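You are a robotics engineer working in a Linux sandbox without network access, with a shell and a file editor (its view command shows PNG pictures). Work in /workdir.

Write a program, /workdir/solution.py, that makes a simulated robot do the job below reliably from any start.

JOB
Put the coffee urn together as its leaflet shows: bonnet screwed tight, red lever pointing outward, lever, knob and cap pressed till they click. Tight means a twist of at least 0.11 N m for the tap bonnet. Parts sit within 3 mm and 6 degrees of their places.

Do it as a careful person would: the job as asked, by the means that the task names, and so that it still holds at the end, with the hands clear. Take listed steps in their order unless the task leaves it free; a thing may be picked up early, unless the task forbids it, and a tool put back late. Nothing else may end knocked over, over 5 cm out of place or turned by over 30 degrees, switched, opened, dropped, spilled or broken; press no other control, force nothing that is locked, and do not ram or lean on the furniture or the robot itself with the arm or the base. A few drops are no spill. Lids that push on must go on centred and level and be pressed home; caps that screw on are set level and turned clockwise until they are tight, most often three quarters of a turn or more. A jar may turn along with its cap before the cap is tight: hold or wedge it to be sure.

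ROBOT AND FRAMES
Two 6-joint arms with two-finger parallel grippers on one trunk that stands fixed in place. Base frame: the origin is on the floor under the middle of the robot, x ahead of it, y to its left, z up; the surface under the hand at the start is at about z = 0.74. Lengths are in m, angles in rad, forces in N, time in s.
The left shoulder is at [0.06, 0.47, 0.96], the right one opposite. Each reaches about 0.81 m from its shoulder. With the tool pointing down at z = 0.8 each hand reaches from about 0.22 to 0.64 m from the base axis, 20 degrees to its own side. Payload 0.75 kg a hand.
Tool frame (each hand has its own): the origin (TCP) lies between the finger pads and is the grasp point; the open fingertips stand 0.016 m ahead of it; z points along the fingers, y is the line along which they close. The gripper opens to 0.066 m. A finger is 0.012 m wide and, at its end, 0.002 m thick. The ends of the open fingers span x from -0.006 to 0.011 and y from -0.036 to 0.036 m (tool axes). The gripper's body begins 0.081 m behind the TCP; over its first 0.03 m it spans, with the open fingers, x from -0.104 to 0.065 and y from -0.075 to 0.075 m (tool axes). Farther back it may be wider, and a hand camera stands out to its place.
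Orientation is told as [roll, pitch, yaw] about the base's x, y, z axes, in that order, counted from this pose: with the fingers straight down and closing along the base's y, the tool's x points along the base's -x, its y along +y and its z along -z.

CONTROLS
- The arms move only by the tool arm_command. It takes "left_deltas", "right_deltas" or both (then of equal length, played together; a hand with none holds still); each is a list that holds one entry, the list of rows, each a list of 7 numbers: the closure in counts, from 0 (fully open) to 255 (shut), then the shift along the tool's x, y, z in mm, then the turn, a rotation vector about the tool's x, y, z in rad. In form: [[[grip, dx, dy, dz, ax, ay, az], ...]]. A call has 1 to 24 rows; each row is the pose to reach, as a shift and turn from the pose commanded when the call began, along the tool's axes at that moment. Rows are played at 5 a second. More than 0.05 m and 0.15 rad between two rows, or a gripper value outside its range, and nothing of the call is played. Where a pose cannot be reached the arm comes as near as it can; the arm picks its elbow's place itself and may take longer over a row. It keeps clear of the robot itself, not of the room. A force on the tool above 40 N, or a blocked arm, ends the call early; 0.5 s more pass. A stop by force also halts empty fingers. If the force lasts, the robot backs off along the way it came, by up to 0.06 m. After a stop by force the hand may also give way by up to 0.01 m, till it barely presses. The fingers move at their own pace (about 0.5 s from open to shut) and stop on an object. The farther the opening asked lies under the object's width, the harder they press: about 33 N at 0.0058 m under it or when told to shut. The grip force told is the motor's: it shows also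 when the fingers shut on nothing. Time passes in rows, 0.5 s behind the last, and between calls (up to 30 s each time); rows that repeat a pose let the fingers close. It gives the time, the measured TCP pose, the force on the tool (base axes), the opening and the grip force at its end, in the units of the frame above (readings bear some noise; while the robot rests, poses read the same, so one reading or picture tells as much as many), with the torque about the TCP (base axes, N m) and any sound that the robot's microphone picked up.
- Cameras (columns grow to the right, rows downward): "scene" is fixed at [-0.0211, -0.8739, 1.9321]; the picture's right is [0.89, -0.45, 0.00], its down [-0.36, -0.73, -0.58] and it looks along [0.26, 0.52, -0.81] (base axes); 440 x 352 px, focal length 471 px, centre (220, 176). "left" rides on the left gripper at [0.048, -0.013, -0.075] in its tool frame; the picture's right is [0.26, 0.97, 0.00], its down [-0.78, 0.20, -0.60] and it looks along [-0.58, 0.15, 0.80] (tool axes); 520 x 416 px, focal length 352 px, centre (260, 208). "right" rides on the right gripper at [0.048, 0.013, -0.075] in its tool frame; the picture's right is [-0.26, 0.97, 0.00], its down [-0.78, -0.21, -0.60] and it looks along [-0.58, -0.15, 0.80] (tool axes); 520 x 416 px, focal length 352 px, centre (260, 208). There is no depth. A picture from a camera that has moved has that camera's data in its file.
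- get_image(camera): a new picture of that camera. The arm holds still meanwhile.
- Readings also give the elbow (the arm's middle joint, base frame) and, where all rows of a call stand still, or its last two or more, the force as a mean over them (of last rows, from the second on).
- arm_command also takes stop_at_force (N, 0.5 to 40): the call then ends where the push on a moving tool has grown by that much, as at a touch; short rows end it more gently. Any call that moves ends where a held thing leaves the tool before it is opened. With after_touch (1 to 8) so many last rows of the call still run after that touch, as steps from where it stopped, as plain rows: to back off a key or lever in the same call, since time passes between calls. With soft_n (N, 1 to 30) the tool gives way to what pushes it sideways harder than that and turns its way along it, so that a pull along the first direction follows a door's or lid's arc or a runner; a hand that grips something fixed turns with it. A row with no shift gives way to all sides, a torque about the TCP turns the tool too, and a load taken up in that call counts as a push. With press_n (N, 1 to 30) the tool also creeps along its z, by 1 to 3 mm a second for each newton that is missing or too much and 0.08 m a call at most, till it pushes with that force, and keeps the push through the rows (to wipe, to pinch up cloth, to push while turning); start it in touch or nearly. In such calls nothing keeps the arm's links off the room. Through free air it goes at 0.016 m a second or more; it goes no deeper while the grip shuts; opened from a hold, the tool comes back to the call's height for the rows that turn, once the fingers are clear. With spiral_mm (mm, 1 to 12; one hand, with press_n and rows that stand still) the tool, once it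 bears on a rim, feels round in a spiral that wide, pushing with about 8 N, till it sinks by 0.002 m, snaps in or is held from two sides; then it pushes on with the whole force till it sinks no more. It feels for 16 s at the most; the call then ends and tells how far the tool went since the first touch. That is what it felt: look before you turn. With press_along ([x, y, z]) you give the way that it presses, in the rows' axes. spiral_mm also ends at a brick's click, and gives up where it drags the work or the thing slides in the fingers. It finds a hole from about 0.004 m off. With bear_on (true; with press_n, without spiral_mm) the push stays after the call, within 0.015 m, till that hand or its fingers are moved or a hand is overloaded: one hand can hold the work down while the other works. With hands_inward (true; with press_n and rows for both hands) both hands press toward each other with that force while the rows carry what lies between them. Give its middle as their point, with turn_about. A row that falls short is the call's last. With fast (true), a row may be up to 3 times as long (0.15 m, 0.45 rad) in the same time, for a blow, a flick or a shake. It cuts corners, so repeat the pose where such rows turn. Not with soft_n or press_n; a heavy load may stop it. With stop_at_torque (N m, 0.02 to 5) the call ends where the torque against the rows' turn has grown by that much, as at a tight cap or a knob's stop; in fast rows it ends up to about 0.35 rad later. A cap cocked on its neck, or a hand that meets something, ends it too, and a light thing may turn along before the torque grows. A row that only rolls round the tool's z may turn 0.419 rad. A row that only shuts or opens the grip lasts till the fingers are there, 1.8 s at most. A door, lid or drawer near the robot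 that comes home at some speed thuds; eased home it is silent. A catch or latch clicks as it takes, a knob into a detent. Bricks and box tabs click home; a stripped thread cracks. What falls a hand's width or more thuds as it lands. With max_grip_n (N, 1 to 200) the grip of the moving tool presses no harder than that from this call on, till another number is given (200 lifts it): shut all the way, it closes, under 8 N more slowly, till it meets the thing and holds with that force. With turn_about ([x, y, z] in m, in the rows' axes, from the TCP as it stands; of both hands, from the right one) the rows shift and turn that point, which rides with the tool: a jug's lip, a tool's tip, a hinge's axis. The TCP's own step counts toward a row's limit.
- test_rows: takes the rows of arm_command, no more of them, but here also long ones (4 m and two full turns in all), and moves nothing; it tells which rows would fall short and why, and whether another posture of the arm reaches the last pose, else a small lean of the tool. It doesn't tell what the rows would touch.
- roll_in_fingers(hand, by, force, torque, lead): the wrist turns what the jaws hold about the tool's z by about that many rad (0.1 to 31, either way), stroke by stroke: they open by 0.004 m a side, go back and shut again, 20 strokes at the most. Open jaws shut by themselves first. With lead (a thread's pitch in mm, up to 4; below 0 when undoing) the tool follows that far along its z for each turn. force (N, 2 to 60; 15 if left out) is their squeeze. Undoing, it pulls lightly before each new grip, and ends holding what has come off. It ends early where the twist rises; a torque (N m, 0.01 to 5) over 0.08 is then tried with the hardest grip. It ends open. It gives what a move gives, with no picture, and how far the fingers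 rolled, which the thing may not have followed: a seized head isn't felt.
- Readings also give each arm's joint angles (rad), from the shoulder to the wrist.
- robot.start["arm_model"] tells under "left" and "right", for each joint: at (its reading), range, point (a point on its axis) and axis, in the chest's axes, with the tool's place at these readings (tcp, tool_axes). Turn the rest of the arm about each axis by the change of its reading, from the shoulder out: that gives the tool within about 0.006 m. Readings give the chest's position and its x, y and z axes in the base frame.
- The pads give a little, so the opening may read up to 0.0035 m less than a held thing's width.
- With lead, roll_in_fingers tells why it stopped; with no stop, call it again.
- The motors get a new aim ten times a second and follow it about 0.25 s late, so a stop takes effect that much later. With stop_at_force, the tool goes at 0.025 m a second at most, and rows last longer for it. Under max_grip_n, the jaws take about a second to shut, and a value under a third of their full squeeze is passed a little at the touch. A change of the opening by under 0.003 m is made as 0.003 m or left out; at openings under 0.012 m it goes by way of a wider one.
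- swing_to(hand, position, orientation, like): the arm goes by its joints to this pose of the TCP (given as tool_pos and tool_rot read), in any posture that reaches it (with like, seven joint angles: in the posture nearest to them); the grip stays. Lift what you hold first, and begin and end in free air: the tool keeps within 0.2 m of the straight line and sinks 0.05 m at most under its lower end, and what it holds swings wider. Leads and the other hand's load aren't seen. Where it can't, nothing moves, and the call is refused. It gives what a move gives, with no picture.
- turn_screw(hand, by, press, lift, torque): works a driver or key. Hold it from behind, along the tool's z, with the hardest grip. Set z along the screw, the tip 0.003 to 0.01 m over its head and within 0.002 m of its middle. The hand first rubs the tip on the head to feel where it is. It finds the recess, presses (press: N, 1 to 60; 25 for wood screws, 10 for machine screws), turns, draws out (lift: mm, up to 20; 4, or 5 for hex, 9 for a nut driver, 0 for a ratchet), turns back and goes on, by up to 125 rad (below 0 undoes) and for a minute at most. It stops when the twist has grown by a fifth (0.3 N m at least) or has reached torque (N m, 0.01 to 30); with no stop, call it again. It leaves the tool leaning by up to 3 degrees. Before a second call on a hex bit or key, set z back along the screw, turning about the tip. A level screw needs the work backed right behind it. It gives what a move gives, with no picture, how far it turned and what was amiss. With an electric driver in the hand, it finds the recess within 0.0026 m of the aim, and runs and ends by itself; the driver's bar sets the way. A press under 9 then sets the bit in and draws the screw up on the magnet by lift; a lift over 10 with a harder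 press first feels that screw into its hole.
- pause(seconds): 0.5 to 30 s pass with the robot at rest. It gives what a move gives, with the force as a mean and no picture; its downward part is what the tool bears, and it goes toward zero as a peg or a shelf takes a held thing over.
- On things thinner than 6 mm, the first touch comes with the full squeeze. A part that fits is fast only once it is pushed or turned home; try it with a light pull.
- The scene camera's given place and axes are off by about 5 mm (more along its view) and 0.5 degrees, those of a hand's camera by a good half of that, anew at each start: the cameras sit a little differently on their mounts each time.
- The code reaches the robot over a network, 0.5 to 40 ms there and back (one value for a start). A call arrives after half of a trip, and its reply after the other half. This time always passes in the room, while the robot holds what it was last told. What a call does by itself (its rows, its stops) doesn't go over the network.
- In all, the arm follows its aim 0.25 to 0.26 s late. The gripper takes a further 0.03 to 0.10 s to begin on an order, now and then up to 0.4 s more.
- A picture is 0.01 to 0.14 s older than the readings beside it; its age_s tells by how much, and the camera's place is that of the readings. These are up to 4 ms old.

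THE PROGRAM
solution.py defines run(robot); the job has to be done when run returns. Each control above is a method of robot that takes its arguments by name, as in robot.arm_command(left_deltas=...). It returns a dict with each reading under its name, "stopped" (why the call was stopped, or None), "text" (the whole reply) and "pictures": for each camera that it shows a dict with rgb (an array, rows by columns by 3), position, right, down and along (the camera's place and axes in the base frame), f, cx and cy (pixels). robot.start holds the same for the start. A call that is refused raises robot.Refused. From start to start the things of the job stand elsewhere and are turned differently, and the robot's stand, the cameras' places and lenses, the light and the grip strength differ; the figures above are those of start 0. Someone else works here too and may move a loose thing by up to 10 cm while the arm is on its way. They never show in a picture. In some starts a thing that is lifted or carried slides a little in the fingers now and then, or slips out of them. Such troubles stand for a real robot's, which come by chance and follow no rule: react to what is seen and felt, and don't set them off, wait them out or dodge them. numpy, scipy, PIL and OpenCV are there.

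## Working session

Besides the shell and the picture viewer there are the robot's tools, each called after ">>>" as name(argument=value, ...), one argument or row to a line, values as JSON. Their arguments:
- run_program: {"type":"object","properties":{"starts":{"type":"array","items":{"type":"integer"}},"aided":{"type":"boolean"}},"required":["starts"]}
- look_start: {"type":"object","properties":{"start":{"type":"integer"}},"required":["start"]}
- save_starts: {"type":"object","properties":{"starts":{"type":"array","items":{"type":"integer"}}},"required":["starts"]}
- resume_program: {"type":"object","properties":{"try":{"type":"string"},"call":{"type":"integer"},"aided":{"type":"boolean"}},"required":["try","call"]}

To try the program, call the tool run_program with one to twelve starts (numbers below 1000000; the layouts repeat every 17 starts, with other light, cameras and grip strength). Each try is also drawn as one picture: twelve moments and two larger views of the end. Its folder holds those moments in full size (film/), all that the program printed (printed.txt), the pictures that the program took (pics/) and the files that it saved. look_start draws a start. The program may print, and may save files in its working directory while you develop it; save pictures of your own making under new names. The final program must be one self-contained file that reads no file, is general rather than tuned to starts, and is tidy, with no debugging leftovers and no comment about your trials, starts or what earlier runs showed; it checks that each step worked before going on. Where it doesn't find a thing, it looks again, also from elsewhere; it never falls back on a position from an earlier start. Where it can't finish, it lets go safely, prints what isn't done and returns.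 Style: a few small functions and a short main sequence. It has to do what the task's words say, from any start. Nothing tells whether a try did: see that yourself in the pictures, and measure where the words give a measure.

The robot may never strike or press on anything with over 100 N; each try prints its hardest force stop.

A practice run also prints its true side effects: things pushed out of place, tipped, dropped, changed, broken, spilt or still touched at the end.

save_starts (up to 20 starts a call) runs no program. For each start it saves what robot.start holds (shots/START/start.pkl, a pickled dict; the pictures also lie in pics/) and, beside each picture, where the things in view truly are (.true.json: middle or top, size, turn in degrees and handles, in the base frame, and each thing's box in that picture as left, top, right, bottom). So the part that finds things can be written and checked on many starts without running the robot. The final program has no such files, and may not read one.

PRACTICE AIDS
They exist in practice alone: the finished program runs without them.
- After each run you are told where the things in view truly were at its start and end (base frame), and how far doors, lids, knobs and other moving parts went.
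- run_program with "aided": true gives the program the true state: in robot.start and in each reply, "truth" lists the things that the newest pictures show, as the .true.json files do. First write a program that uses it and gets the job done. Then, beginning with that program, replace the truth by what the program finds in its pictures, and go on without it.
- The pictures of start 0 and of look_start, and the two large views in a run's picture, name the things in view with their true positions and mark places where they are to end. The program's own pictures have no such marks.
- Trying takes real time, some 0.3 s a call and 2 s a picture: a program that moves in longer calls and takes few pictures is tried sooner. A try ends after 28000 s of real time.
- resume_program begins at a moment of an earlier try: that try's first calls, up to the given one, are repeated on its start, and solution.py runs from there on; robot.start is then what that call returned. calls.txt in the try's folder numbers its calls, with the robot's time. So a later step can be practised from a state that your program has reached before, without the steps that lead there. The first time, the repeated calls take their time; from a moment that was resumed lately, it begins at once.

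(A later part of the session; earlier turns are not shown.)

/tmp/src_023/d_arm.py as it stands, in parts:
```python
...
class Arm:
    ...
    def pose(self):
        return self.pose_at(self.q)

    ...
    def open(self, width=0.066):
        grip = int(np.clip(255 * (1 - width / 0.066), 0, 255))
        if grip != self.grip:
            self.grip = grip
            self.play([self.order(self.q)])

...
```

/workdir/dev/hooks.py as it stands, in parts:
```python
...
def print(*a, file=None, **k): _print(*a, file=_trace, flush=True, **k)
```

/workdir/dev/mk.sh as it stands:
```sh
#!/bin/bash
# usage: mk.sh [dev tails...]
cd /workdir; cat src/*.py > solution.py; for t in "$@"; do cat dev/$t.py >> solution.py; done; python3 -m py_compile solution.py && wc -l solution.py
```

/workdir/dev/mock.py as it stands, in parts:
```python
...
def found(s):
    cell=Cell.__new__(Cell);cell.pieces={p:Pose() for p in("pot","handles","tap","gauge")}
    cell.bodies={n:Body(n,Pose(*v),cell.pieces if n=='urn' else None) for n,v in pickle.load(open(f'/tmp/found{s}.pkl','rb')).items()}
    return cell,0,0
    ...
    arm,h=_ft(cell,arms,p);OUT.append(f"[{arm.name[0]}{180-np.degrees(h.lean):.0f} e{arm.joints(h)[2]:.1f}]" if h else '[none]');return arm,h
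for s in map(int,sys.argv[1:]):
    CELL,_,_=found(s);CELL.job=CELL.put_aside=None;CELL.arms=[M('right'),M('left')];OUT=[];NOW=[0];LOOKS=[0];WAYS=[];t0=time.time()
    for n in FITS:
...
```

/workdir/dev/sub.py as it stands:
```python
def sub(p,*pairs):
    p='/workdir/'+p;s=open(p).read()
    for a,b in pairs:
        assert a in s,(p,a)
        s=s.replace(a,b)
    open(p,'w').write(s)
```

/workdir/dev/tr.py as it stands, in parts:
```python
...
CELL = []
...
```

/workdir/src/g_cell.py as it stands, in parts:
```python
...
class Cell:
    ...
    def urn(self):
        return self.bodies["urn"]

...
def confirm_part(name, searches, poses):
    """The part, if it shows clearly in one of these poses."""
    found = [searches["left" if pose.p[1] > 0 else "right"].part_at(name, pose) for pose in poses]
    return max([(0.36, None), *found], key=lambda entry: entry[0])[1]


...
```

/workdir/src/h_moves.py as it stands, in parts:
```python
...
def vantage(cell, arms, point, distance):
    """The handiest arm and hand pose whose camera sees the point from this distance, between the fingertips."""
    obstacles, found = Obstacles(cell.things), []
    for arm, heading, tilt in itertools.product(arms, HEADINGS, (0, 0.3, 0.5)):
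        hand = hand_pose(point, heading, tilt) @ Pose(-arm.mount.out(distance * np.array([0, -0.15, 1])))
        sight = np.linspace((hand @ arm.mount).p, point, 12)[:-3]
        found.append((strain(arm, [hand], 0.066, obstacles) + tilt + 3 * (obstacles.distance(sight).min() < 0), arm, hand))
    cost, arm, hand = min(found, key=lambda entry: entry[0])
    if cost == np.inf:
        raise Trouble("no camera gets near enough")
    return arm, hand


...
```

```bash
cd /workdir/dev; sed -i 's/CELL.job=CELL.put_aside=None;/CELL.job=CELL.put_aside=None;CELL.doubts=[];/' mock.py; (timeout 550 python3 mock.py 17 18 19 20 21 22 23 24 25 > /tmp/m1.txt 2>&1 &) ; timeout 550 python3 mock.py 26 27 28 29 30 31 32 33 > /tmp/m2.txt 2>&1; sleep 20; cat /tmp/m1.txt /tmp/m2.txt
```

```text
0 plu:r10 spr:r20 bon:r20 lev:r10* lev:r10 [r17 e1.4] sea:r20 [l26 e1.2] tub:r10 cap:r-0 [r17 e1.4] [l26 e1.2] pum:r30 bas:r20 spr:l40 lid:l40 kno:l40 [r34 e1.1] [131] [281, 96] 40s
1 plu:r10 spr:r10 bon:r20 lev:r10 [r17 e1.2] sea:r30 [l34 e1.2] tub:r10 cap:r10 [r17 e1.1] [l34 e1.2] pum:r40 bas:r30 spr:l50 lid:l50 kno:l50 [r43 e1.1] [127] [264, 96] 28s
2 plu:r-50*(9.3) plu:r10 spr:r10 bon:r20 lev:r-0 [l9 e1.3] sea:r20 [l26 e1.6] tub:r-0 cap:r10 [r9 e1.4] [l26 e1.6] pum:r30 bas:r20 spr:l20 lid:l20 kno:l20 [r26 e1.0] [131] [273, 107] 40s
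3 plu:r10 spr:r10 bon:r20 lev:r-20* lev:r-0 [r9 e1.5] sea:r30 [l34 e0.9] tub:r10 cap:r10 [r17 e1.1] [l34 e0.9] pum:r30 bas:r20 spr:l50 lid:l50 kno:l50 [r34 e1.2] [131] [275, 95] 35s
4 plu:r20 spr:r20 bon:r30 lev:r20 [l17 e1.4] sea:r30 [l26 e1.5] tub:r20 cap:r20 [r26 e1.1] [l26 e1.5] pum:r50 bas:r40 spr:l30 lid:l30 kno:l30 [l34 e1.0] [127] [242, 114] 24s
5 plu:r20 spr:r20 bon:r30 lev:r40 [l17 e1.2] sea:r30 [l26 e1.3] tub:r20 cap:r20 [r26 e1.0] [l26 e1.3] pum:r50 bas:r10*(3.4) bas:l40 spr:l40 lid:l40 kno:l-40 [l43 e1.0] [131] [238, 138] 38s
6 plu:r10 spr:r20 bon:r20 lev:r-0 [r9 e1.3] sea:r20 [l34 e1.2] tub:r-0 cap:r-20 [r9 e1.2] [l34 e1.2] pum:r30 bas:r20 spr:r40 lid:l50 kno:l50 [r34 e1.2] [127] [285, 75] 22s
7 plu:r10 spr:r20 bon:r20 lev:r10 [r17 e1.1] sea:r40 [l26 e1.2] tub:r10 cap:r20 [r26 e1.2] [l26 e1.2] pum:r40 bas:r40 spr:l40 lid:l40 kno:l40 [r43 e1.0] [127] [266, 95] 24s
8 plu:r30 spr:r20* spr:l10 bon:r40 lev:r-0* lev:l-0 [l9 e1.3] sea:r-80*(6.0) sea:r-40*(3.8) sea:r20 [l26 e1.4] tub:r10 cap:r10 [r26 e1.3] [l26 e1.4] pum:r50 bas:r40 spr:l30 lid:l30 kno:l30 [l34 e1.0] [145] [264, 161] 127s
9 plu:r20 spr:r20 bon:r30 lev:r-10*(3.2) lev:l-0 [l17 e1.3] sea:r30 [l26 e1.3] tub:r10 cap:r10 [r17 e1.2] [l26 e1.3] pum:r40 bas:r40 spr:l40 lid:l40 kno:l40 [l43 e1.0] [130] [233, 141] 36s
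10 plu:r10 spr:r10 bon:r20 lev:r-20* lev:l-0 [l17 e1.4] sea:r30 [l26 e1.5] tub:r10 cap:r10 [r17 e1.1] [l26 e1.5] pum:r40 bas:r30 spr:l30 lid:l30 kno:l30 [l34 e1.0] [130] [234, 141] 37s
11 plu:r30 spr:r20 bon:r40 lev:r10* lev:l-0 [l9 e1.3] sea:r30 [l26 e1.5] tub:r10 cap:r10 [r17 e1.1] [l26 e1.5] pum:r50 bas:r40 spr:l30 lid:l30 kno:l30 [l34 e1.0] [130] [240, 142] 35s
12 plu:r40 spr:r40 bon:r20* bon:l20 lev:r10* lev:l-0 [l9 e1.4] sea:r30 [l26 e1.6] tub:r40 cap:r20*(3.6) cap:r40 [r43 e0.9] [l26 e1.6] pum:r20* pum:l30 bas:r20* bas:l20 spr:l20 lid:l20 kno:l30 [l34 e1.1] [145] [190, 242] 84s
13 plu:r30 spr:r10* spr:l10 bon:r40 lev:r10* lev:l10 [l17 e1.3] sea:r30 [l26 e1.4] tub:r30 cap:r30 [r43 e1.1] [l26 e1.4] pum:r20* pum:l40 bas:r10* bas:l30 spr:l30 lid:l30 kno:l40 [l43 e1.1] [142] [218, 206] 69s
14 plu:r10 spr:r10* spr:r10 bon:r20 lev:r-0* lev:l10 [r17 e1.2] sea:r20 [l26 e1.1] tub:r10 cap:r-0 [r17 e1.3] [l26 e1.1] pum:r40 bas:r30 spr:l40 lid:l50 kno:l50 [r34 e1.0] [138] [272, 126] 44s
15 plu:r30 spr:r30 bon:r40 lev:r40 [l17 e1.2] sea:r50*(3.6) sea:r30 [l26 e1.1] tub:r20 cap:r20 [r26 e1.1] [l26 e1.1] pum:r50 bas:r40(3.5) spr:l40 lid:l40 kno:l50 [l52 e1.0] [133] [264, 117] 72s
16 plu:r10 spr:r10 bon:r20 lev:r-0 [r17 e1.3] sea:r30 [l34 e1.2] tub:r10 cap:r10 [r17 e1.1] [l34 e1.2] pum:r40 bas:r30 spr:l50 lid:l50 kno:l50 [r34 e1.0] [127] [262, 94] 22s
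```

```bash
cd /workdir; python3 - <<'E'
import sys; sys.path.insert(0,'dev')
from sub import sub
sub('src/g_cell.py',("max([(0.36, None)","max([(0.38, None)"))
E
cd dev; python3 - <<'E'
s=open('mock.py').read()
s=s.replace("for s in map(int,sys.argv[1:]):\n    CELL,_,_=found(s);","for s,dx,dy in [(s,dx,dy) for s in map(int,sys.argv[1:]) for dx,dy in ((.09,0),(.06,.07),(.06,-.07),(-.07,0))]:\n    CELL,_,_=found(s);CELL.urn.pose+=np.array([dx,dy,0]);print(CELL.urn.pose.p.round(2),end=' ');")
open('mock2.py','w').write(s)
E
(nice timeout 3000 python3 mock2.py 17 22 24 29 32 > /tmp/m3.txt 2>&1 &); cd ..; dev/mk.sh hooks tr
```

```text
1999 solution.py
```

>>> run_program(
  starts=[112,113,114,115,116,117,118,119,120,121,122,123],
  aided=true,
)

```text
start 112: the simulator could not run this start; take another

start 113: the simulator could not run this start; take another

start 114: the program did not end by itself; ended at 97 s after 49 calls; force stops 0; side effects: none; picture: runs/026_start114/film.png
truly, at the start (base frame, m): coffee urn middle [0.547, 0.093, 0.827], turned -89.0 degrees; pump tube middle [0.554, -0.34, 0.817], turned -73.0 degrees; grounds basket middle [0.5, -0.22, 0.768], turned -90.0 degrees; water spreader middle [0.295, 0.35, 0.762], turned 25.0 degrees; urn lid middle [0.494, 0.423, 0.763], turned -80.0 degrees; tap plunger middle [0.39, -0.185, 0.777], turned -90.0 degrees; tap spring middle [0.303, -0.308, 0.752], turned 45.0 degrees; gauge seal middle [0.596, -0.277, 0.753], turned 52.0 degrees; gauge tube middle [0.455, -0.35, 0.805], turned -90.0 degrees; sight knob middle [0.269, 0.517, 0.756], turned 117.0 degrees; tap bonnet middle [0.294, -0.374, 0.761], turned 111.0 degrees; tap lever middle [0.311, -0.187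, 0.754], turned -90.0 degrees; gauge cap middle [0.475, -0.385, 0.752], turned 156.0 degrees; parts tray middle [0.435, 0.397, 0.746], turned -80.0 degrees; parts tray middle [0.42, -0.265, 0.755], turned -90.0 degrees
truly, at the end (base frame, m): coffee urn middle [0.547, 0.093, 0.827], turned -89.0 degrees; pump tube middle [0.554, -0.34, 0.817], turned -73.0 degrees; grounds basket middle [0.5, -0.22, 0.768], turned -90.0 degrees; water spreader middle [0.295, 0.35, 0.762], turned 25.0 degrees; urn lid middle [0.494, 0.423, 0.763], turned -80.0 degrees; tap plunger middle [0.39, -0.185, 0.777], turned -90.0 degrees; tap spring middle [0.303, -0.308, 0.752], turned 45.0 degrees; gauge seal middle [0.596, -0.277, 0.753], turned 52.0 degrees; gauge tube middle [0.455, -0.35, 0.805], turned -90.0 degrees; sight knob middle [0.269, 0.517, 0.756], turned 117.0 degrees; tap bonnet middle [0.294, -0.374, 0.761], turned 111.0 degrees; tap lever middle [0.311, -0.187, 0.754], turned -90.0 degrees; gauge cap middle [0.475, -0.385, 0.752], turned 156.0 degrees; parts tray middle [0.435, 0.397, 0.746], turned -80.0 degrees; parts tray middle [0.42, -0.265, 0.755], turned -90.0 degrees

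start 115: the simulator could not run this start; take another

start 116: the simulator could not run this start; take another

start 117: the simulator could not run this start; take another

start 118: the simulator could not run this start; take another

start 119: the simulator could not run this start; take another

start 120: the simulator could not run this start; take another

start 121: the simulator could not run this start; take another

start 122: the simulator could not run this start; take another

start 123: the simulator could not run this start; take another
```

```bash
cd /workdir; free -m; df -h /workdir /tmp | cat; ps aux --sort=-%mem | head -8 | cut -c1-200; ls runs | tail -15; ls -la runs/026_start114; cat runs/026_start114/printed.txt; cat runs/026_start114/trace.txt | tail; tail -3 runs/026_start114/calls.txt | cut -c1-200; cat /tmp/m3.txt
```

```text
               total        used        free      shared  buff/cache   available
Mem:            3984         297        3768          13          84        3687
Swap:              0           0           0
Filesystem      Size  Used Avail Use% Mounted on
/dev/vda        252G  7.2G   75G   9% /
/dev/vda        252G  7.2G   75G   9% /
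USER       PID %CPU %MEM    VSZ   RSS TTY      STAT START   TIME COMMAND
root         1  0.4  0.3  67004 14452 ?        S<Ll Dec29   4:06 /process_api --firecracker-init --addr 0.0.0.0:2024 --max-ws-buffer-size 32768 --block-local-connections --log-vsock-port 5002 --contro
agent    23272  0.0  0.1   7112  4224 ?        R    12:22   0:00 ps aux --sort=-%mem
agent    23274  0.0  0.0   7696  3380 ?        S    12:22   0:00 cut -c1-200
agent      433  0.0  0.0   6096  3328 ?        Ss   Dec29   0:01 bash /dev/fd/3
agent    23265  0.0  0.0   6096  3320 ?        S    12:22   0:00 bash /dev/fd/3
agent    23273  0.0  0.0   7696  3248 ?        S    12:22   0:00 head -8
025_start109
025_start110
025_start111
026_start112
026_start113
026_start114
026_start115
026_start116
026_start117
026_start118
026_start119
026_start120
026_start121
026_start122
026_start123
total 1388
drwxr-xr-x   4 agent agent    4096 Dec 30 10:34 .
drwxr-xr-x 100 agent agent    4096 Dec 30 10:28 ..
-rw-r--r--   1 agent agent    1017 Jan  1  1970 calls.txt
drwxr-xr-x   2 agent agent    4096 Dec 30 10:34 film
-rw-r--r--   1 agent agent 1299754 Jan  1  1970 film.png
drwxr-xr-x   2 agent agent    4096 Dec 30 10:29 pics
-rw-r--r--   1 agent agent       0 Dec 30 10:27 printed.txt
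-rw-r--r--   1 agent agent   96076 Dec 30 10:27 solution.py
-rw-r--r--   1 agent agent       0 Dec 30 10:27 trace.txt
47 94.1 s arm_command
48 94.1 s get_image
49 96.7 s arm_command
[ 0.6 -0.1  0.7] 0 plu:r20 spr:r20 bon:r20 lev:r10* lev:r10 [r26 e1.2] sea:r30 [l34 e0.9] tub:r20 cap:r20 [r26 e1.1] [l34 e0.9] pum:r50 bas:r40 spr:l10* spr:r40 lid:l60 !!no camera gets near enough kno:l10* kno:r40 [r52 e1.1] [135] [331, 70] 51s
[0.6 0.0 0.7] 0 plu:r20 spr:r20 bon:r30 lev:r10* lev:l10 [l17 e1.2] sea:r30 [l26 e1.2] tub:r20 cap:r20 [r34 e1.2] [l26 e1.2] pum:r10*(3.0) pum:l50 bas:r10*(3.5) bas:l40 spr:l40 lid:l40 kno:l40 [l43 e0.9] [137] [219, 187] 56s
[ 0.6 -0.1  0.7] 0 plu:r10 spr:r20 bon:r20 lev:r-0* lev:r-0 [r9 e1.3] sea:r30 [l43 e1.0] tub:r10 cap:r20 [r17 e1.3] [l43 e1.0] pum:r40 bas:r30 spr:l20* spr:r20 lid:l10* lid:r30 kno:l20* kno:r30 [r34 e1.1] [140] [353, 64] 744s
[ 0.5 -0.1  0.7] 0 plu:r10 spr:r20 bon:r20 lev:r10*(3.1) lev:r-0 [r9 e1.4] sea:r20 [l26 e1.4] tub:r10 cap:r-0 [r9 e1.5] [l26 e1.4] pum:r20 bas:r10 spr:l30 lid:l30 kno:l30 [r26 e1.2] [130] [283, 94] 32s
[0.7 0.0 0.7] 5 plu:r30 spr:r40 bon:r40 lev:r40 [l26 e1.0] sea:r40 [l34 e1.0] tub:r40 cap:r40 [r43 e0.9] [l34 e1.0] !!there is no way to take the pump !!there is no way to take the basket spr:l50 lid:l60 !!there is no way to take the knob JUMP@clear_hands [97] [199, 78] 47s
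[0.6 0.1 0.7] 5 plu:r40 spr:r40 bon:r20* bon:l20 lev:r-0* lev:l10 [l17 e1.3] sea:r40 [l26 e1.3] tub:r40 cap:r40 [r52 e1.0] [l26 e1.3] pum:r10*(3.1) pum:l50 bas:r10*(3.5) bas:l40 spr:l40 lid:l40 kno:l-40 [l43 e0.9] [141] [175, 243] 66s
[ 0.6 -0.0  0.7] 5 plu:r20 spr:r20 bon:r20 lev:r20 [r26 e1.2] sea:r30 [l43 e1.1] tub:r20 cap:r20 [r34 e1.2] [l43 e1.1] pum:r50 bas:r-40(4.5) spr:l10* spr:r40 lid:l60 !!no camera gets near enough kno:l20*(3.7) kno:r50 [r52 e0.9] [131] [312, 72] 44s
[0.5 0.0 0.7] 5 plu:r10 spr:r20 bon:r20 lev:r10 [l9 e1.3] sea:r30 [l26 e1.6] tub:r10 cap:r10 [r17 e1.2] [l26 e1.6] pum:r40 bas:r30 spr:l20 lid:l20 kno:l-30 [l34 e1.1] [127] [242, 113] 22s
[ 0.7 -0.0  0.7] 7 plu:r20 spr:r30 bon:r30 lev:r30 [r34 e1.2] sea:r40 [l43 e1.1] tub:r30 cap:r30 [r34 e0.9] [l43 e1.1] !!there is no way to take the pump !!there is no way to take the basket spr:l20*(3.7) spr:r50 lid:l60 !!no camera gets near enough kno:l60(5.7) [r52 e0.5] [113] [247, 86] 52s
[0.6 0.1 0.7] 7 plu:r30 spr:r30 bon:r40 lev:r40 [l26 e1.3] sea:r40 [l26 e1.1] tub:r40 cap:r40 [r43 e1.0] [l26 e1.1] pum:r10*(3.0) pum:l50 bas:r10*(3.7) bas:l40 spr:l40 lid:l40 kno:l40 [l52 e1.0] [134] [233, 164] 41s
[ 0.6 -0.1  0.7] 7 plu:r10 spr:r20 bon:r20 lev:r10 [r17 e1.2] sea:r40 [l43 e0.9] tub:r20 cap:r20 [r26 e1.1] [l43 e0.9] pum:r50 bas:r40 spr:l20* spr:r40 lid:l10* lid:r40 kno:l20* kno:r40 [r43 e1.0] [136] [341, 64] 50s
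[ 0.5 -0.0  0.7] 7 plu:r10 spr:r20 bon:r20 lev:r10 [r17 e1.4] sea:r40 [l26 e1.4] tub:r10 cap:r20 [r17 e1.4] [l26 e1.4] pum:r30 bas:r20 spr:l30 lid:l30 kno:l30 [r34 e1.1] [127] [266, 95] 23s
[0.7 0.1 0.7] 12 plu:l50 spr:r30* spr:l20 bon:r30*(3.4) bon:l20 lev:r30*(5.2) lev:l10 [l17 e1.1] !!there is no way to take the seal tub:r60 !!the right arm cannot look at the urn !!there is no way to take the cap pum:r30*(3.6) pum:l50 bas:r20*(4.0) bas:l40 spr:l40 lid:l40 kno:l40 [l52 e1.0] [109] [73, 267] 68s
[0.6 0.2 0.7] 12 plu:l50 spr:r30*(3.1) spr:l10 bon:r40*(3.5) bon:l20 lev:r40*(10.1) lev:l-0 [l9 e1.3] !!there is no way to take the seal !!there is no way to take the tube cap:r20*(4.6) cap:l40 [l43 e0.8] [none] pum:r20* pum:l40 bas:r20* bas:l30 spr:l30 lid:l30 kno:l30 [l34 e1.0] [126] [85, 293] 85s
[0.6 0.1 0.7] 12 plu:r30 spr:r30 bon:r40 lev:r40 [l26 e1.2] sea:r10*(3.1) sea:r40 [l26 e1.1] tub:r40 cap:r-0* cap:r40 [r43 e0.8] [l26 e1.1] pum:r10*(3.7) pum:l50 !!there is no way to take the basket spr:l40 lid:l50 kno:l50 [l52 e0.9] [130] [248, 143] 56s
[0.5 0.1 0.7] 12 plu:r30 spr:r30 bon:r40 lev:r40 [l9 e1.6] sea:r30 [l26 e1.9] tub:r30 cap:r20* cap:r30 [r34 e1.0] [l26 e1.9] pum:r10* pum:l20 bas:r10* bas:l10 spr:l10 lid:l10 kno:l20 [l26 e1.3] [137] [238, 157] 59s
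[0.7 0.0 0.7] 15 plu:r40 spr:r40 bon:r10* bon:l30 lev:r-0* lev:l20 [l34 e1.1] sea:r50*(4.0) sea:r30 [l43 e1.0] tub:r30 cap:r30 [r43 e1.1] [l43 e1.0] !!there is no way to take the pump !!there is no way to take the basket !!there is no way to take the spreader lid:l60(3.1) !!no camera gets near enough !!there is no way to take the knob JUMP@clear_hands [98] [165, 134] 113s
[0.6 0.1 0.7] 15 plu:r50 spr:r30* spr:l10 bon:r20* bon:l20 lev:r10* lev:l10 [l17 e1.2] sea:r50*(4.3) sea:r40 [l34 e1.3] tub:r40 cap:r40 [r43 e0.9] [l34 e1.3] pum:r10*(3.1) pum:l50 bas:r10*(4.3) bas:l40 spr:l40 lid:l40 kno:l50 [l52 e1.0] [150] [185, 265] 106s
[ 0.6 -0.1  0.7] 15 plu:r20 spr:r30 bon:r30 lev:r30 [r26 e1.0] sea:r50*(3.6) sea:r30 [l43 e0.9] tub:r20 cap:r20 [r26 e1.0] [l43 e0.9] pum:r50 !!there is no way to take the basket spr:l10*(3.1) spr:r40 lid:l20*(3.0) lid:r50 kno:l10* kno:r50 [r52 e0.9] [133] [333, 64] 97s
[0.5 0.0 0.7] 15 plu:r20 spr:r30 bon:r30 lev:r20 [l9 e1.2] sea:r50*(3.6) sea:r20 [l26 e1.4] tub:r10 cap:r10 [r17 e1.3] [l26 e1.4] pum:r40 bas:r30 spr:l30 lid:l30 kno:l30 [l43 e1.2] [133] [265, 116] 60s
```

```bash
cd /workdir; python3 - <<'E'
import sys; sys.path.insert(0,'dev')
from sub import sub
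sub('src/h_moves.py',("HEADINGS, (0, 0.3, 0.5)):","HEADINGS, (0, 0.3, 0.5, 0.75, 1)):"))
E
dev/mk.sh hooks tr
```

```text
1999 solution.py
```

>>> run_program(
  starts=[124,125,126,127,128,129,130,131],
  aided=true,
)

```text
start 124: the program ran to its end; ended at 1302 s after 851 calls; force stops 0; side effects: none; picture: runs/027_start124/film.png
truly, at the start (base frame, m): coffee urn middle [0.536, -0.001, 0.827], turned -94.0 degrees; pump tube middle [0.323, -0.41, 0.817], turned 133.0 degrees; grounds basket middle [0.5, -0.27, 0.768], turned -90.0 degrees; water spreader middle [0.317, 0.294, 0.762], turned -91.0 degrees; urn lid middle [0.515, 0.353, 0.763], turned 55.0 degrees; tap plunger middle [0.408, -0.209, 0.777], turned 90.0 degrees; tap spring middle [0.371, -0.471, 0.748], turned 0.0 degrees; gauge seal middle [0.46, -0.51, 0.753], turned -84.0 degrees; gauge tube middle [0.455, -0.4, 0.805], turned -90.0 degrees; sight knob middle [0.27, 0.461, 0.754], turned 109.0 degrees; tap bonnet middle [0.403, -0.355, 0.761], turned 77.0 degrees; tap lever middle [0.311, -0.237, 0.754], turned -90.0 degrees; gauge cap middle [0.402, -0.256, 0.752], turned 47.0 degrees; parts tray middle [0.453, 0.331, 0.746], turned -93.0 degrees; parts tray middle [0.42, -0.315, 0.755], turned -90.0 degrees
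truly, at the end (base frame, m): coffee urn middle [0.535, -0.001, 0.827], turned -94.0 degrees; pump tube middle [0.565, 0.022, 0.851], turned -102.0 degrees; water spreader middle [0.565, 0.022, 0.905], turned -6.0 degrees; urn lid middle [0.563, 0.024, 0.927], turned 103.0 degrees; gauge seal middle [0.556, -0.101, 0.802], turned -145.0 degrees; gauge tube middle [0.556, -0.101, 0.847], turned 13.0 degrees; sight knob middle [0.563, 0.024, 0.952], turned -159.0 degrees; tap bonnet middle [0.432, 0.032, 0.821], turned 145.0 degrees; tap lever middle [0.416, 0.033, 0.849], turned -92.0 degrees; gauge cap middle [0.556, -0.101, 0.904], turned 147.0 degrees; parts tray middle [0.42, -0.315, 0.755], turned -90.0 degrees; parts tray middle [0.453, 0.331, 0.746], turned -93.0 degrees
The urn is assembled. | END t1291/1302 12:51:47

start 125: the program ran to its end; ended at 1591 s after 1030 calls; force stops 0; side effects: none; picture: runs/027_start125/film.png
truly, at the start (base frame, m): coffee urn middle [0.5, -0.106, 0.827], turned -98.0 degrees; pump tube middle [0.482, -0.494, 0.817], turned 108.0 degrees; grounds basket middle [0.45, -0.37, 0.768], turned -90.0 degrees; water spreader middle [0.279, 0.201, 0.761], turned -93.0 degrees; urn lid middle [0.436, 0.26, 0.763], turned -93.0 degrees; tap plunger middle [0.289, -0.32, 0.777], turned -48.0 degrees; tap spring middle [0.33, -0.49, 0.752], turned -4.0 degrees; gauge seal middle [0.505, -0.58, 0.753], turned -79.0 degrees; gauge tube middle [0.405, -0.5, 0.805], turned -90.0 degrees; sight knob middle [0.247, 0.351, 0.758], turned 55.0 degrees; tap bonnet middle [0.26, -0.524, 0.761], turned -103.0 degrees; tap lever middle [0.238, -0.286, 0.754], turned 9.0 degrees; gauge cap middle [0.543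, -0.524, 0.748], turned -179.0 degrees; parts tray middle [0.37, -0.415, 0.755], turned -90.0 degrees; parts tray middle [0.374, 0.248, 0.746], turned -93.0 degrees
truly, at the end (base frame, m): coffee urn middle [0.498, -0.105, 0.827], turned -99.0 degrees; urn lid middle [0.527, -0.082, 0.927], turned -129.0 degrees; gauge seal middle [0.508, -0.206, 0.8], turned -32.0 degrees; gauge tube middle [0.508, -0.206, 0.847], turned -12.0 degrees; sight knob middle [0.527, -0.082, 0.952], turned 29.0 degrees; tap bonnet middle [0.398, -0.062, 0.821], turned 178.0 degrees; tap lever middle [0.382, -0.06, 0.849], turned -98.0 degrees; gauge cap middle [0.508, -0.206, 0.904], turned 109.0 degrees; parts tray middle [0.37, -0.415, 0.755], turned -90.0 degrees; parts tray middle [0.374, 0.248, 0.746], turned -93.0 degrees
knob: the knob does not go in | The urn is assembled. | END t1583/1591 12:58:40

start 126: the program ran to its end; ended at 1383 s after 891 calls; force stops 0; side effects: none; picture: runs/027_start126/film.png
truly, at the start (base frame, m): coffee urn middle [0.531, -0.044, 0.827], turned -92.0 degrees; pump tube middle [0.349, -0.468, 0.817], turned -1.0 degrees; grounds basket middle [0.481, -0.314, 0.768], turned -4.0 degrees; water spreader middle [0.342, 0.245, 0.761], turned -96.0 degrees; urn lid middle [0.503, 0.294, 0.763], turned -96.0 degrees; tap plunger middle [0.246, -0.483, 0.773], turned -143.0 degrees; tap spring middle [0.428, -0.531, 0.748], turned -157.0 degrees; gauge seal middle [0.411, -0.455, 0.757], turned -177.0 degrees; gauge tube middle [0.455, -0.45, 0.805], turned -90.0 degrees; sight knob middle [0.328, 0.383, 0.758], turned 22.0 degrees; tap bonnet middle [0.561, -0.543, 0.757], turned -123.0 degrees; tap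 lever middle [0.251, -0.249, 0.753], turned 49.0 degrees; gauge cap middle [0.286, -0.442, 0.752], turned 178.0 degrees; parts tray middle [0.42, -0.365, 0.755], turned -90.0 degrees; parts tray middle [0.439, 0.286, 0.746], turned -96.0 degrees
truly, at the end (base frame, m): coffee urn middle [0.53, -0.044, 0.827], turned -92.0 degrees; urn lid middle [0.557, -0.018, 0.927], turned -35.0 degrees; gauge seal middle [0.555, -0.143, 0.8], turned 141.0 degrees; gauge tube middle [0.555, -0.143, 0.847], turned -18.0 degrees; sight knob middle [0.557, -0.018, 0.952], turned 45.0 degrees; tap bonnet middle [0.426, -0.015, 0.821], turned -153.0 degrees; tap lever middle [0.409, -0.016, 0.849], turned -87.0 degrees; gauge cap middle [0.555, -0.143, 0.904], turned -68.0 degrees; parts tray middle [0.42, -0.365, 0.755], turned -90.0 degrees; parts tray middle [0.439, 0.286, 0.746], turned -96.0 degrees
The urn is assembled. | END t1375/1382 12:52:57

start 127: the program ran to its end; ended at 1796 s after 1126 calls; force stops 0; side effects: none; picture: runs/027_start127/film.png
truly, at the start (base frame, m): coffee urn middle [0.502, 0.02, 0.827], turned -108.0 degrees; pump tube middle [0.558, -0.5, 0.813], turned -57.0 degrees; grounds basket middle [0.5, -0.27, 0.768], turned -90.0 degrees; water spreader middle [0.39, 0.286, 0.761], turned -72.0 degrees; urn lid middle [0.515, 0.397, 0.763], turned -72.0 degrees; tap plunger middle [0.312, -0.197, 0.777], turned -152.0 degrees; tap spring middle [0.451, -0.438, 0.752], turned -63.0 degrees; gauge seal middle [0.614, -0.397, 0.749], turned 106.0 degrees; gauge tube middle [0.455, -0.4, 0.805], turned -90.0 degrees; sight knob middle [0.36, 0.389, 0.758], turned -173.0 degrees; tap bonnet middle [0.304,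 -0.354, 0.761], turned 70.0 degrees; tap lever middle [0.311, -0.237, 0.754], turned -90.0 degrees; gauge cap middle [0.383, -0.285, 0.752], turned -165.0 degrees; parts tray middle [0.42, -0.315, 0.755], turned -90.0 degrees; parts tray middle [0.461, 0.364, 0.746], turned -72.0 degrees
truly, at the end (base frame, m): coffee urn middle [0.498, 0.015, 0.827], turned -103.0 degrees; water spreader middle [0.528, 0.035, 0.905], turned 24.0 degrees; urn lid middle [0.529, 0.036, 0.927], turned -28.0 degrees; gauge seal middle [0.502, -0.087, 0.8], turned 55.0 degrees; gauge tube middle [0.502, -0.087, 0.847], turned -42.0 degrees; sight knob middle [0.529, 0.036, 0.952], turned -95.0 degrees; tap bonnet middle [0.401, 0.065, 0.821], turned -30.0 degrees; tap lever middle [0.385, 0.069, 0.849], turned -105.0 degrees; gauge cap middle [0.502, -0.087, 0.904], turned 137.0 degrees; parts tray middle [0.419, -0.315, 0.755], turned -90.0 degrees; parts tray middle [0.461, 0.364, 0.746], turned -72.0 degrees
The urn is assembled. | END t1790/1796 13:00:47

start 128: the program ran to its end; ended at 1390 s after 887 calls; force stops 0; side effects: none; picture: runs/027_start128/film.png
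truly, at the start (base frame, m): coffee urn middle [0.508, -0.015, 0.827], turned -109.0 degrees; pump tube middle [0.587, -0.388, 0.817], turned -175.0 degrees; grounds basket middle [0.532, -0.284, 0.768], turned -176.0 degrees; water spreader middle [0.378, 0.263, 0.761], turned -90.0 degrees; urn lid middle [0.532, 0.33, 0.763], turned -90.0 degrees; tap plunger middle [0.44, -0.235, 0.777], turned -90.0 degrees; tap spring middle [0.356, -0.246, 0.752], turned -172.0 degrees; gauge seal middle [0.65, -0.327, 0.753], turned 151.0 degrees; gauge tube middle [0.505, -0.4, 0.805], turned -90.0 degrees; sight knob middle [0.421, 0.465, 0.754], turned -135.0 degrees; tap bonnet middle [0.434, -0.502, 0.757], turned 3.0 degrees; tap lever middle [0.294, -0.402, 0.748], turned -7.0 degrees; gauge cap middle [0.439, -0.358, 0.752], turned -60.0 degrees; parts tray middle [0.47, 0.315, 0.746], turned -90.0 degrees; parts tray middle [0.47, -0.315, 0.755], turned -90.0 degrees
truly, at the end (base frame, m): coffee urn middle [0.5, -0.023, 0.827], turned -100.0 degrees; water spreader middle [0.53, -0.004, 0.905], turned 4.0 degrees; urn lid middle [0.53, -0.002, 0.927], turned -36.0 degrees; gauge seal middle [0.509, -0.125, 0.801], turned -77.0 degrees; gauge tube middle [0.509, -0.125, 0.847], turned -40.0 degrees; sight knob middle [0.53, -0.002, 0.952], turned -73.0 degrees; tap bonnet middle [0.401, 0.021, 0.821], turned -85.0 degrees; tap lever middle [0.385, 0.024, 0.849], turned -101.0 degrees; gauge cap middle [0.509, -0.125, 0.904], turned -111.0 degrees; parts tray middle [0.469, -0.314, 0.755], turned -90.0 degrees; parts tray middle [0.47, 0.315, 0.746], turned -90.0 degrees
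The urn is assembled. | END t1384/1390 12:53:36

start 129: the program ran to its end; ended at 1390 s after 897 calls; force stops 0; side effects: none; picture: runs/027_start129/film.png
truly, at the start (base frame, m): coffee urn middle [0.486, -0.009, 0.827], turned -92.0 degrees; pump tube middle [0.293, -0.365, 0.817], turned 151.0 degrees; grounds basket middle [0.45, -0.32, 0.768], turned -90.0 degrees; water spreader middle [0.307, 0.261, 0.762], turned 104.0 degrees; urn lid middle [0.48, 0.342, 0.763], turned -83.0 degrees; tap plunger middle [0.318, -0.276, 0.777], turned -45.0 degrees; tap spring middle [0.318, -0.432, 0.752], turned -124.0 degrees; gauge seal middle [0.344, -0.541, 0.753], turned -130.0 degrees; gauge tube middle [0.405, -0.45, 0.805], turned -90.0 degrees; sight knob middle [0.338, 0.372, 0.758], turned -132.0 degrees; tap bonnet middle [0.251, -0.526, 0.757], turned 152.0 degrees; tap lever middle [0.257, -0.264, 0.752], turned 20.0 degrees; gauge cap middle [0.48, -0.528, 0.748], turned -114.0 degrees; parts tray middle [0.37, -0.365, 0.755], turned -90.0 degrees; parts tray middle [0.42, 0.32, 0.746], turned -83.0 degrees
truly, at the end (base frame, m): coffee urn middle [0.485, -0.013, 0.827], turned -90.0 degrees; water spreader middle [0.512, 0.013, 0.905], turned -3.0 degrees; urn lid middle [0.511, 0.014, 0.927], turned -30.0 degrees; gauge seal middle [0.512, -0.11, 0.8], turned -129.0 degrees; gauge tube middle [0.512, -0.11, 0.847], turned -40.0 degrees; sight knob middle [0.511, 0.014, 0.952], turned 93.0 degrees; tap bonnet middle [0.379, 0.013, 0.821], turned -79.0 degrees; gauge cap middle [0.512, -0.11, 0.904], turned -107.0 degrees; parts tray middle [0.37, -0.365, 0.755], turned -90.0 degrees; parts tray middle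 [0.42, 0.32, 0.746], turned -83.0 degrees
The urn is assembled. | END t1383/1390 12:52:40

start 130: the program ran to its end; ended at 1536 s after 976 calls; force stops 0; side effects: none; picture: runs/027_start130/film.png
truly, at the start (base frame, m): coffee urn middle [0.496, 0.014, 0.827], turned -107.0 degrees; pump tube middle [0.57, -0.385, 0.817], turned -90.0 degrees; grounds basket middle [0.55, -0.27, 0.768], turned -90.0 degrees; water spreader middle [0.365, 0.327, 0.762], turned 178.0 degrees; urn lid middle [0.566, 0.377, 0.763], turned -89.0 degrees; tap plunger middle [0.645, -0.229, 0.773], turned 57.0 degrees; tap spring middle [0.397, -0.364, 0.752], turned 60.0 degrees; gauge seal middle [0.444, -0.419, 0.757], turned 153.0 degrees; gauge tube middle [0.505, -0.4, 0.805], turned -90.0 degrees; sight knob middle [0.424, 0.459, 0.758], turned -156.0 degrees; tap bonnet middle [0.528, -0.486, 0.757], turned 80.0 degrees; tap lever middle [0.351, -0.221, 0.752], turned 79.0 degrees; gauge cap middle [0.422, -0.281, 0.752], turned -127.0 degrees; parts tray middle [0.47, -0.315, 0.755], turned -90.0 degrees
truly, at the end (base frame, m): coffee urn middle [0.493, 0.01, 0.827], turned -104.0 degrees; water spreader middle [0.526, 0.029, 0.905], turned 52.0 degrees; urn lid middle [0.524, 0.03, 0.927], turned -178.0 degrees; gauge seal middle [0.496, -0.091, 0.8], turned 144.0 degrees; gauge tube middle [0.496, -0.091, 0.847], turned -42.0 degrees; sight knob middle [0.524, 0.03, 0.952], turned 58.0 degrees; tap bonnet middle [0.397, 0.061, 0.821], turned -1.0 degrees; tap lever middle [0.381, 0.065, 0.849], turned -103.0 degrees; gauge cap middle [0.496, -0.091, 0.904], turned -50.0 degrees; parts tray middle [0.47, -0.316, 0.755], turned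 -90.0 degrees; parts tray middle [0.504, 0.362, 0.746], turned -89.0 degrees
basket: the basket slipped out of the fingers | The urn is assembled. | END t1530/1536 12:55:00

start 131: the program ran to its end; ended at 1851 s after 1168 calls; force stops 0; side effects: none; picture: runs/027_start131/film.png
truly, at the start (base frame, m): coffee urn middle [0.547, 0.093, 0.827], turned -89.0 degrees; pump tube middle [0.554, -0.34, 0.817], turned -73.0 degrees; grounds basket middle [0.5, -0.22, 0.768], turned -90.0 degrees; water spreader middle [0.295, 0.35, 0.762], turned 25.0 degrees; urn lid middle [0.494, 0.423, 0.763], turned -80.0 degrees; tap plunger middle [0.39, -0.185, 0.777], turned -90.0 degrees; tap spring middle [0.303, -0.308, 0.752], turned 45.0 degrees; gauge seal middle [0.596, -0.277, 0.753], turned 52.0 degrees; gauge tube middle [0.455, -0.35, 0.805], turned -90.0 degrees; sight knob middle [0.269, 0.517, 0.756], turned 117.0 degrees; tap bonnet middle [0.294, -0.374, 0.761], turned 111.0 degrees; tap lever middle [0.311, -0.187, 0.754], turned -90.0 degrees; gauge cap middle [0.475, -0.385, 0.752], turned 156.0 degrees; parts tray middle [0.42, -0.265, 0.755], turned -90.0 degrees; parts tray middle [0.435, 0.397, 0.746], turned -80.0 degrees
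truly, at the end (base frame, m): coffee urn middle [0.541, 0.084, 0.827], turned -93.0 degrees; water spreader middle [0.57, 0.109, 0.905], turned -98.0 degrees; urn lid middle [0.569, 0.109, 0.927], turned 161.0 degrees; gauge seal middle [0.563, -0.015, 0.8], turned 159.0 degrees; gauge tube middle [0.563, -0.015, 0.847], turned 17.0 degrees; sight knob middle [0.569, 0.109, 0.952], turned -34.0 degrees; tap bonnet middle [0.437, 0.116, 0.821], turned -91.0 degrees; tap lever middle [0.421, 0.118, 0.849], turned -96.0 degrees; gauge cap middle [0.563, -0.015, 0.904], turned -177.0 degrees; parts tray middle [0.435, 0.397, 0.746], turned -80.0 degrees; parts tray middle [0.419, -0.265, 0.755], turned -90.0 degrees
The urn is assembled. | END t1846/1851 13:01:59
```

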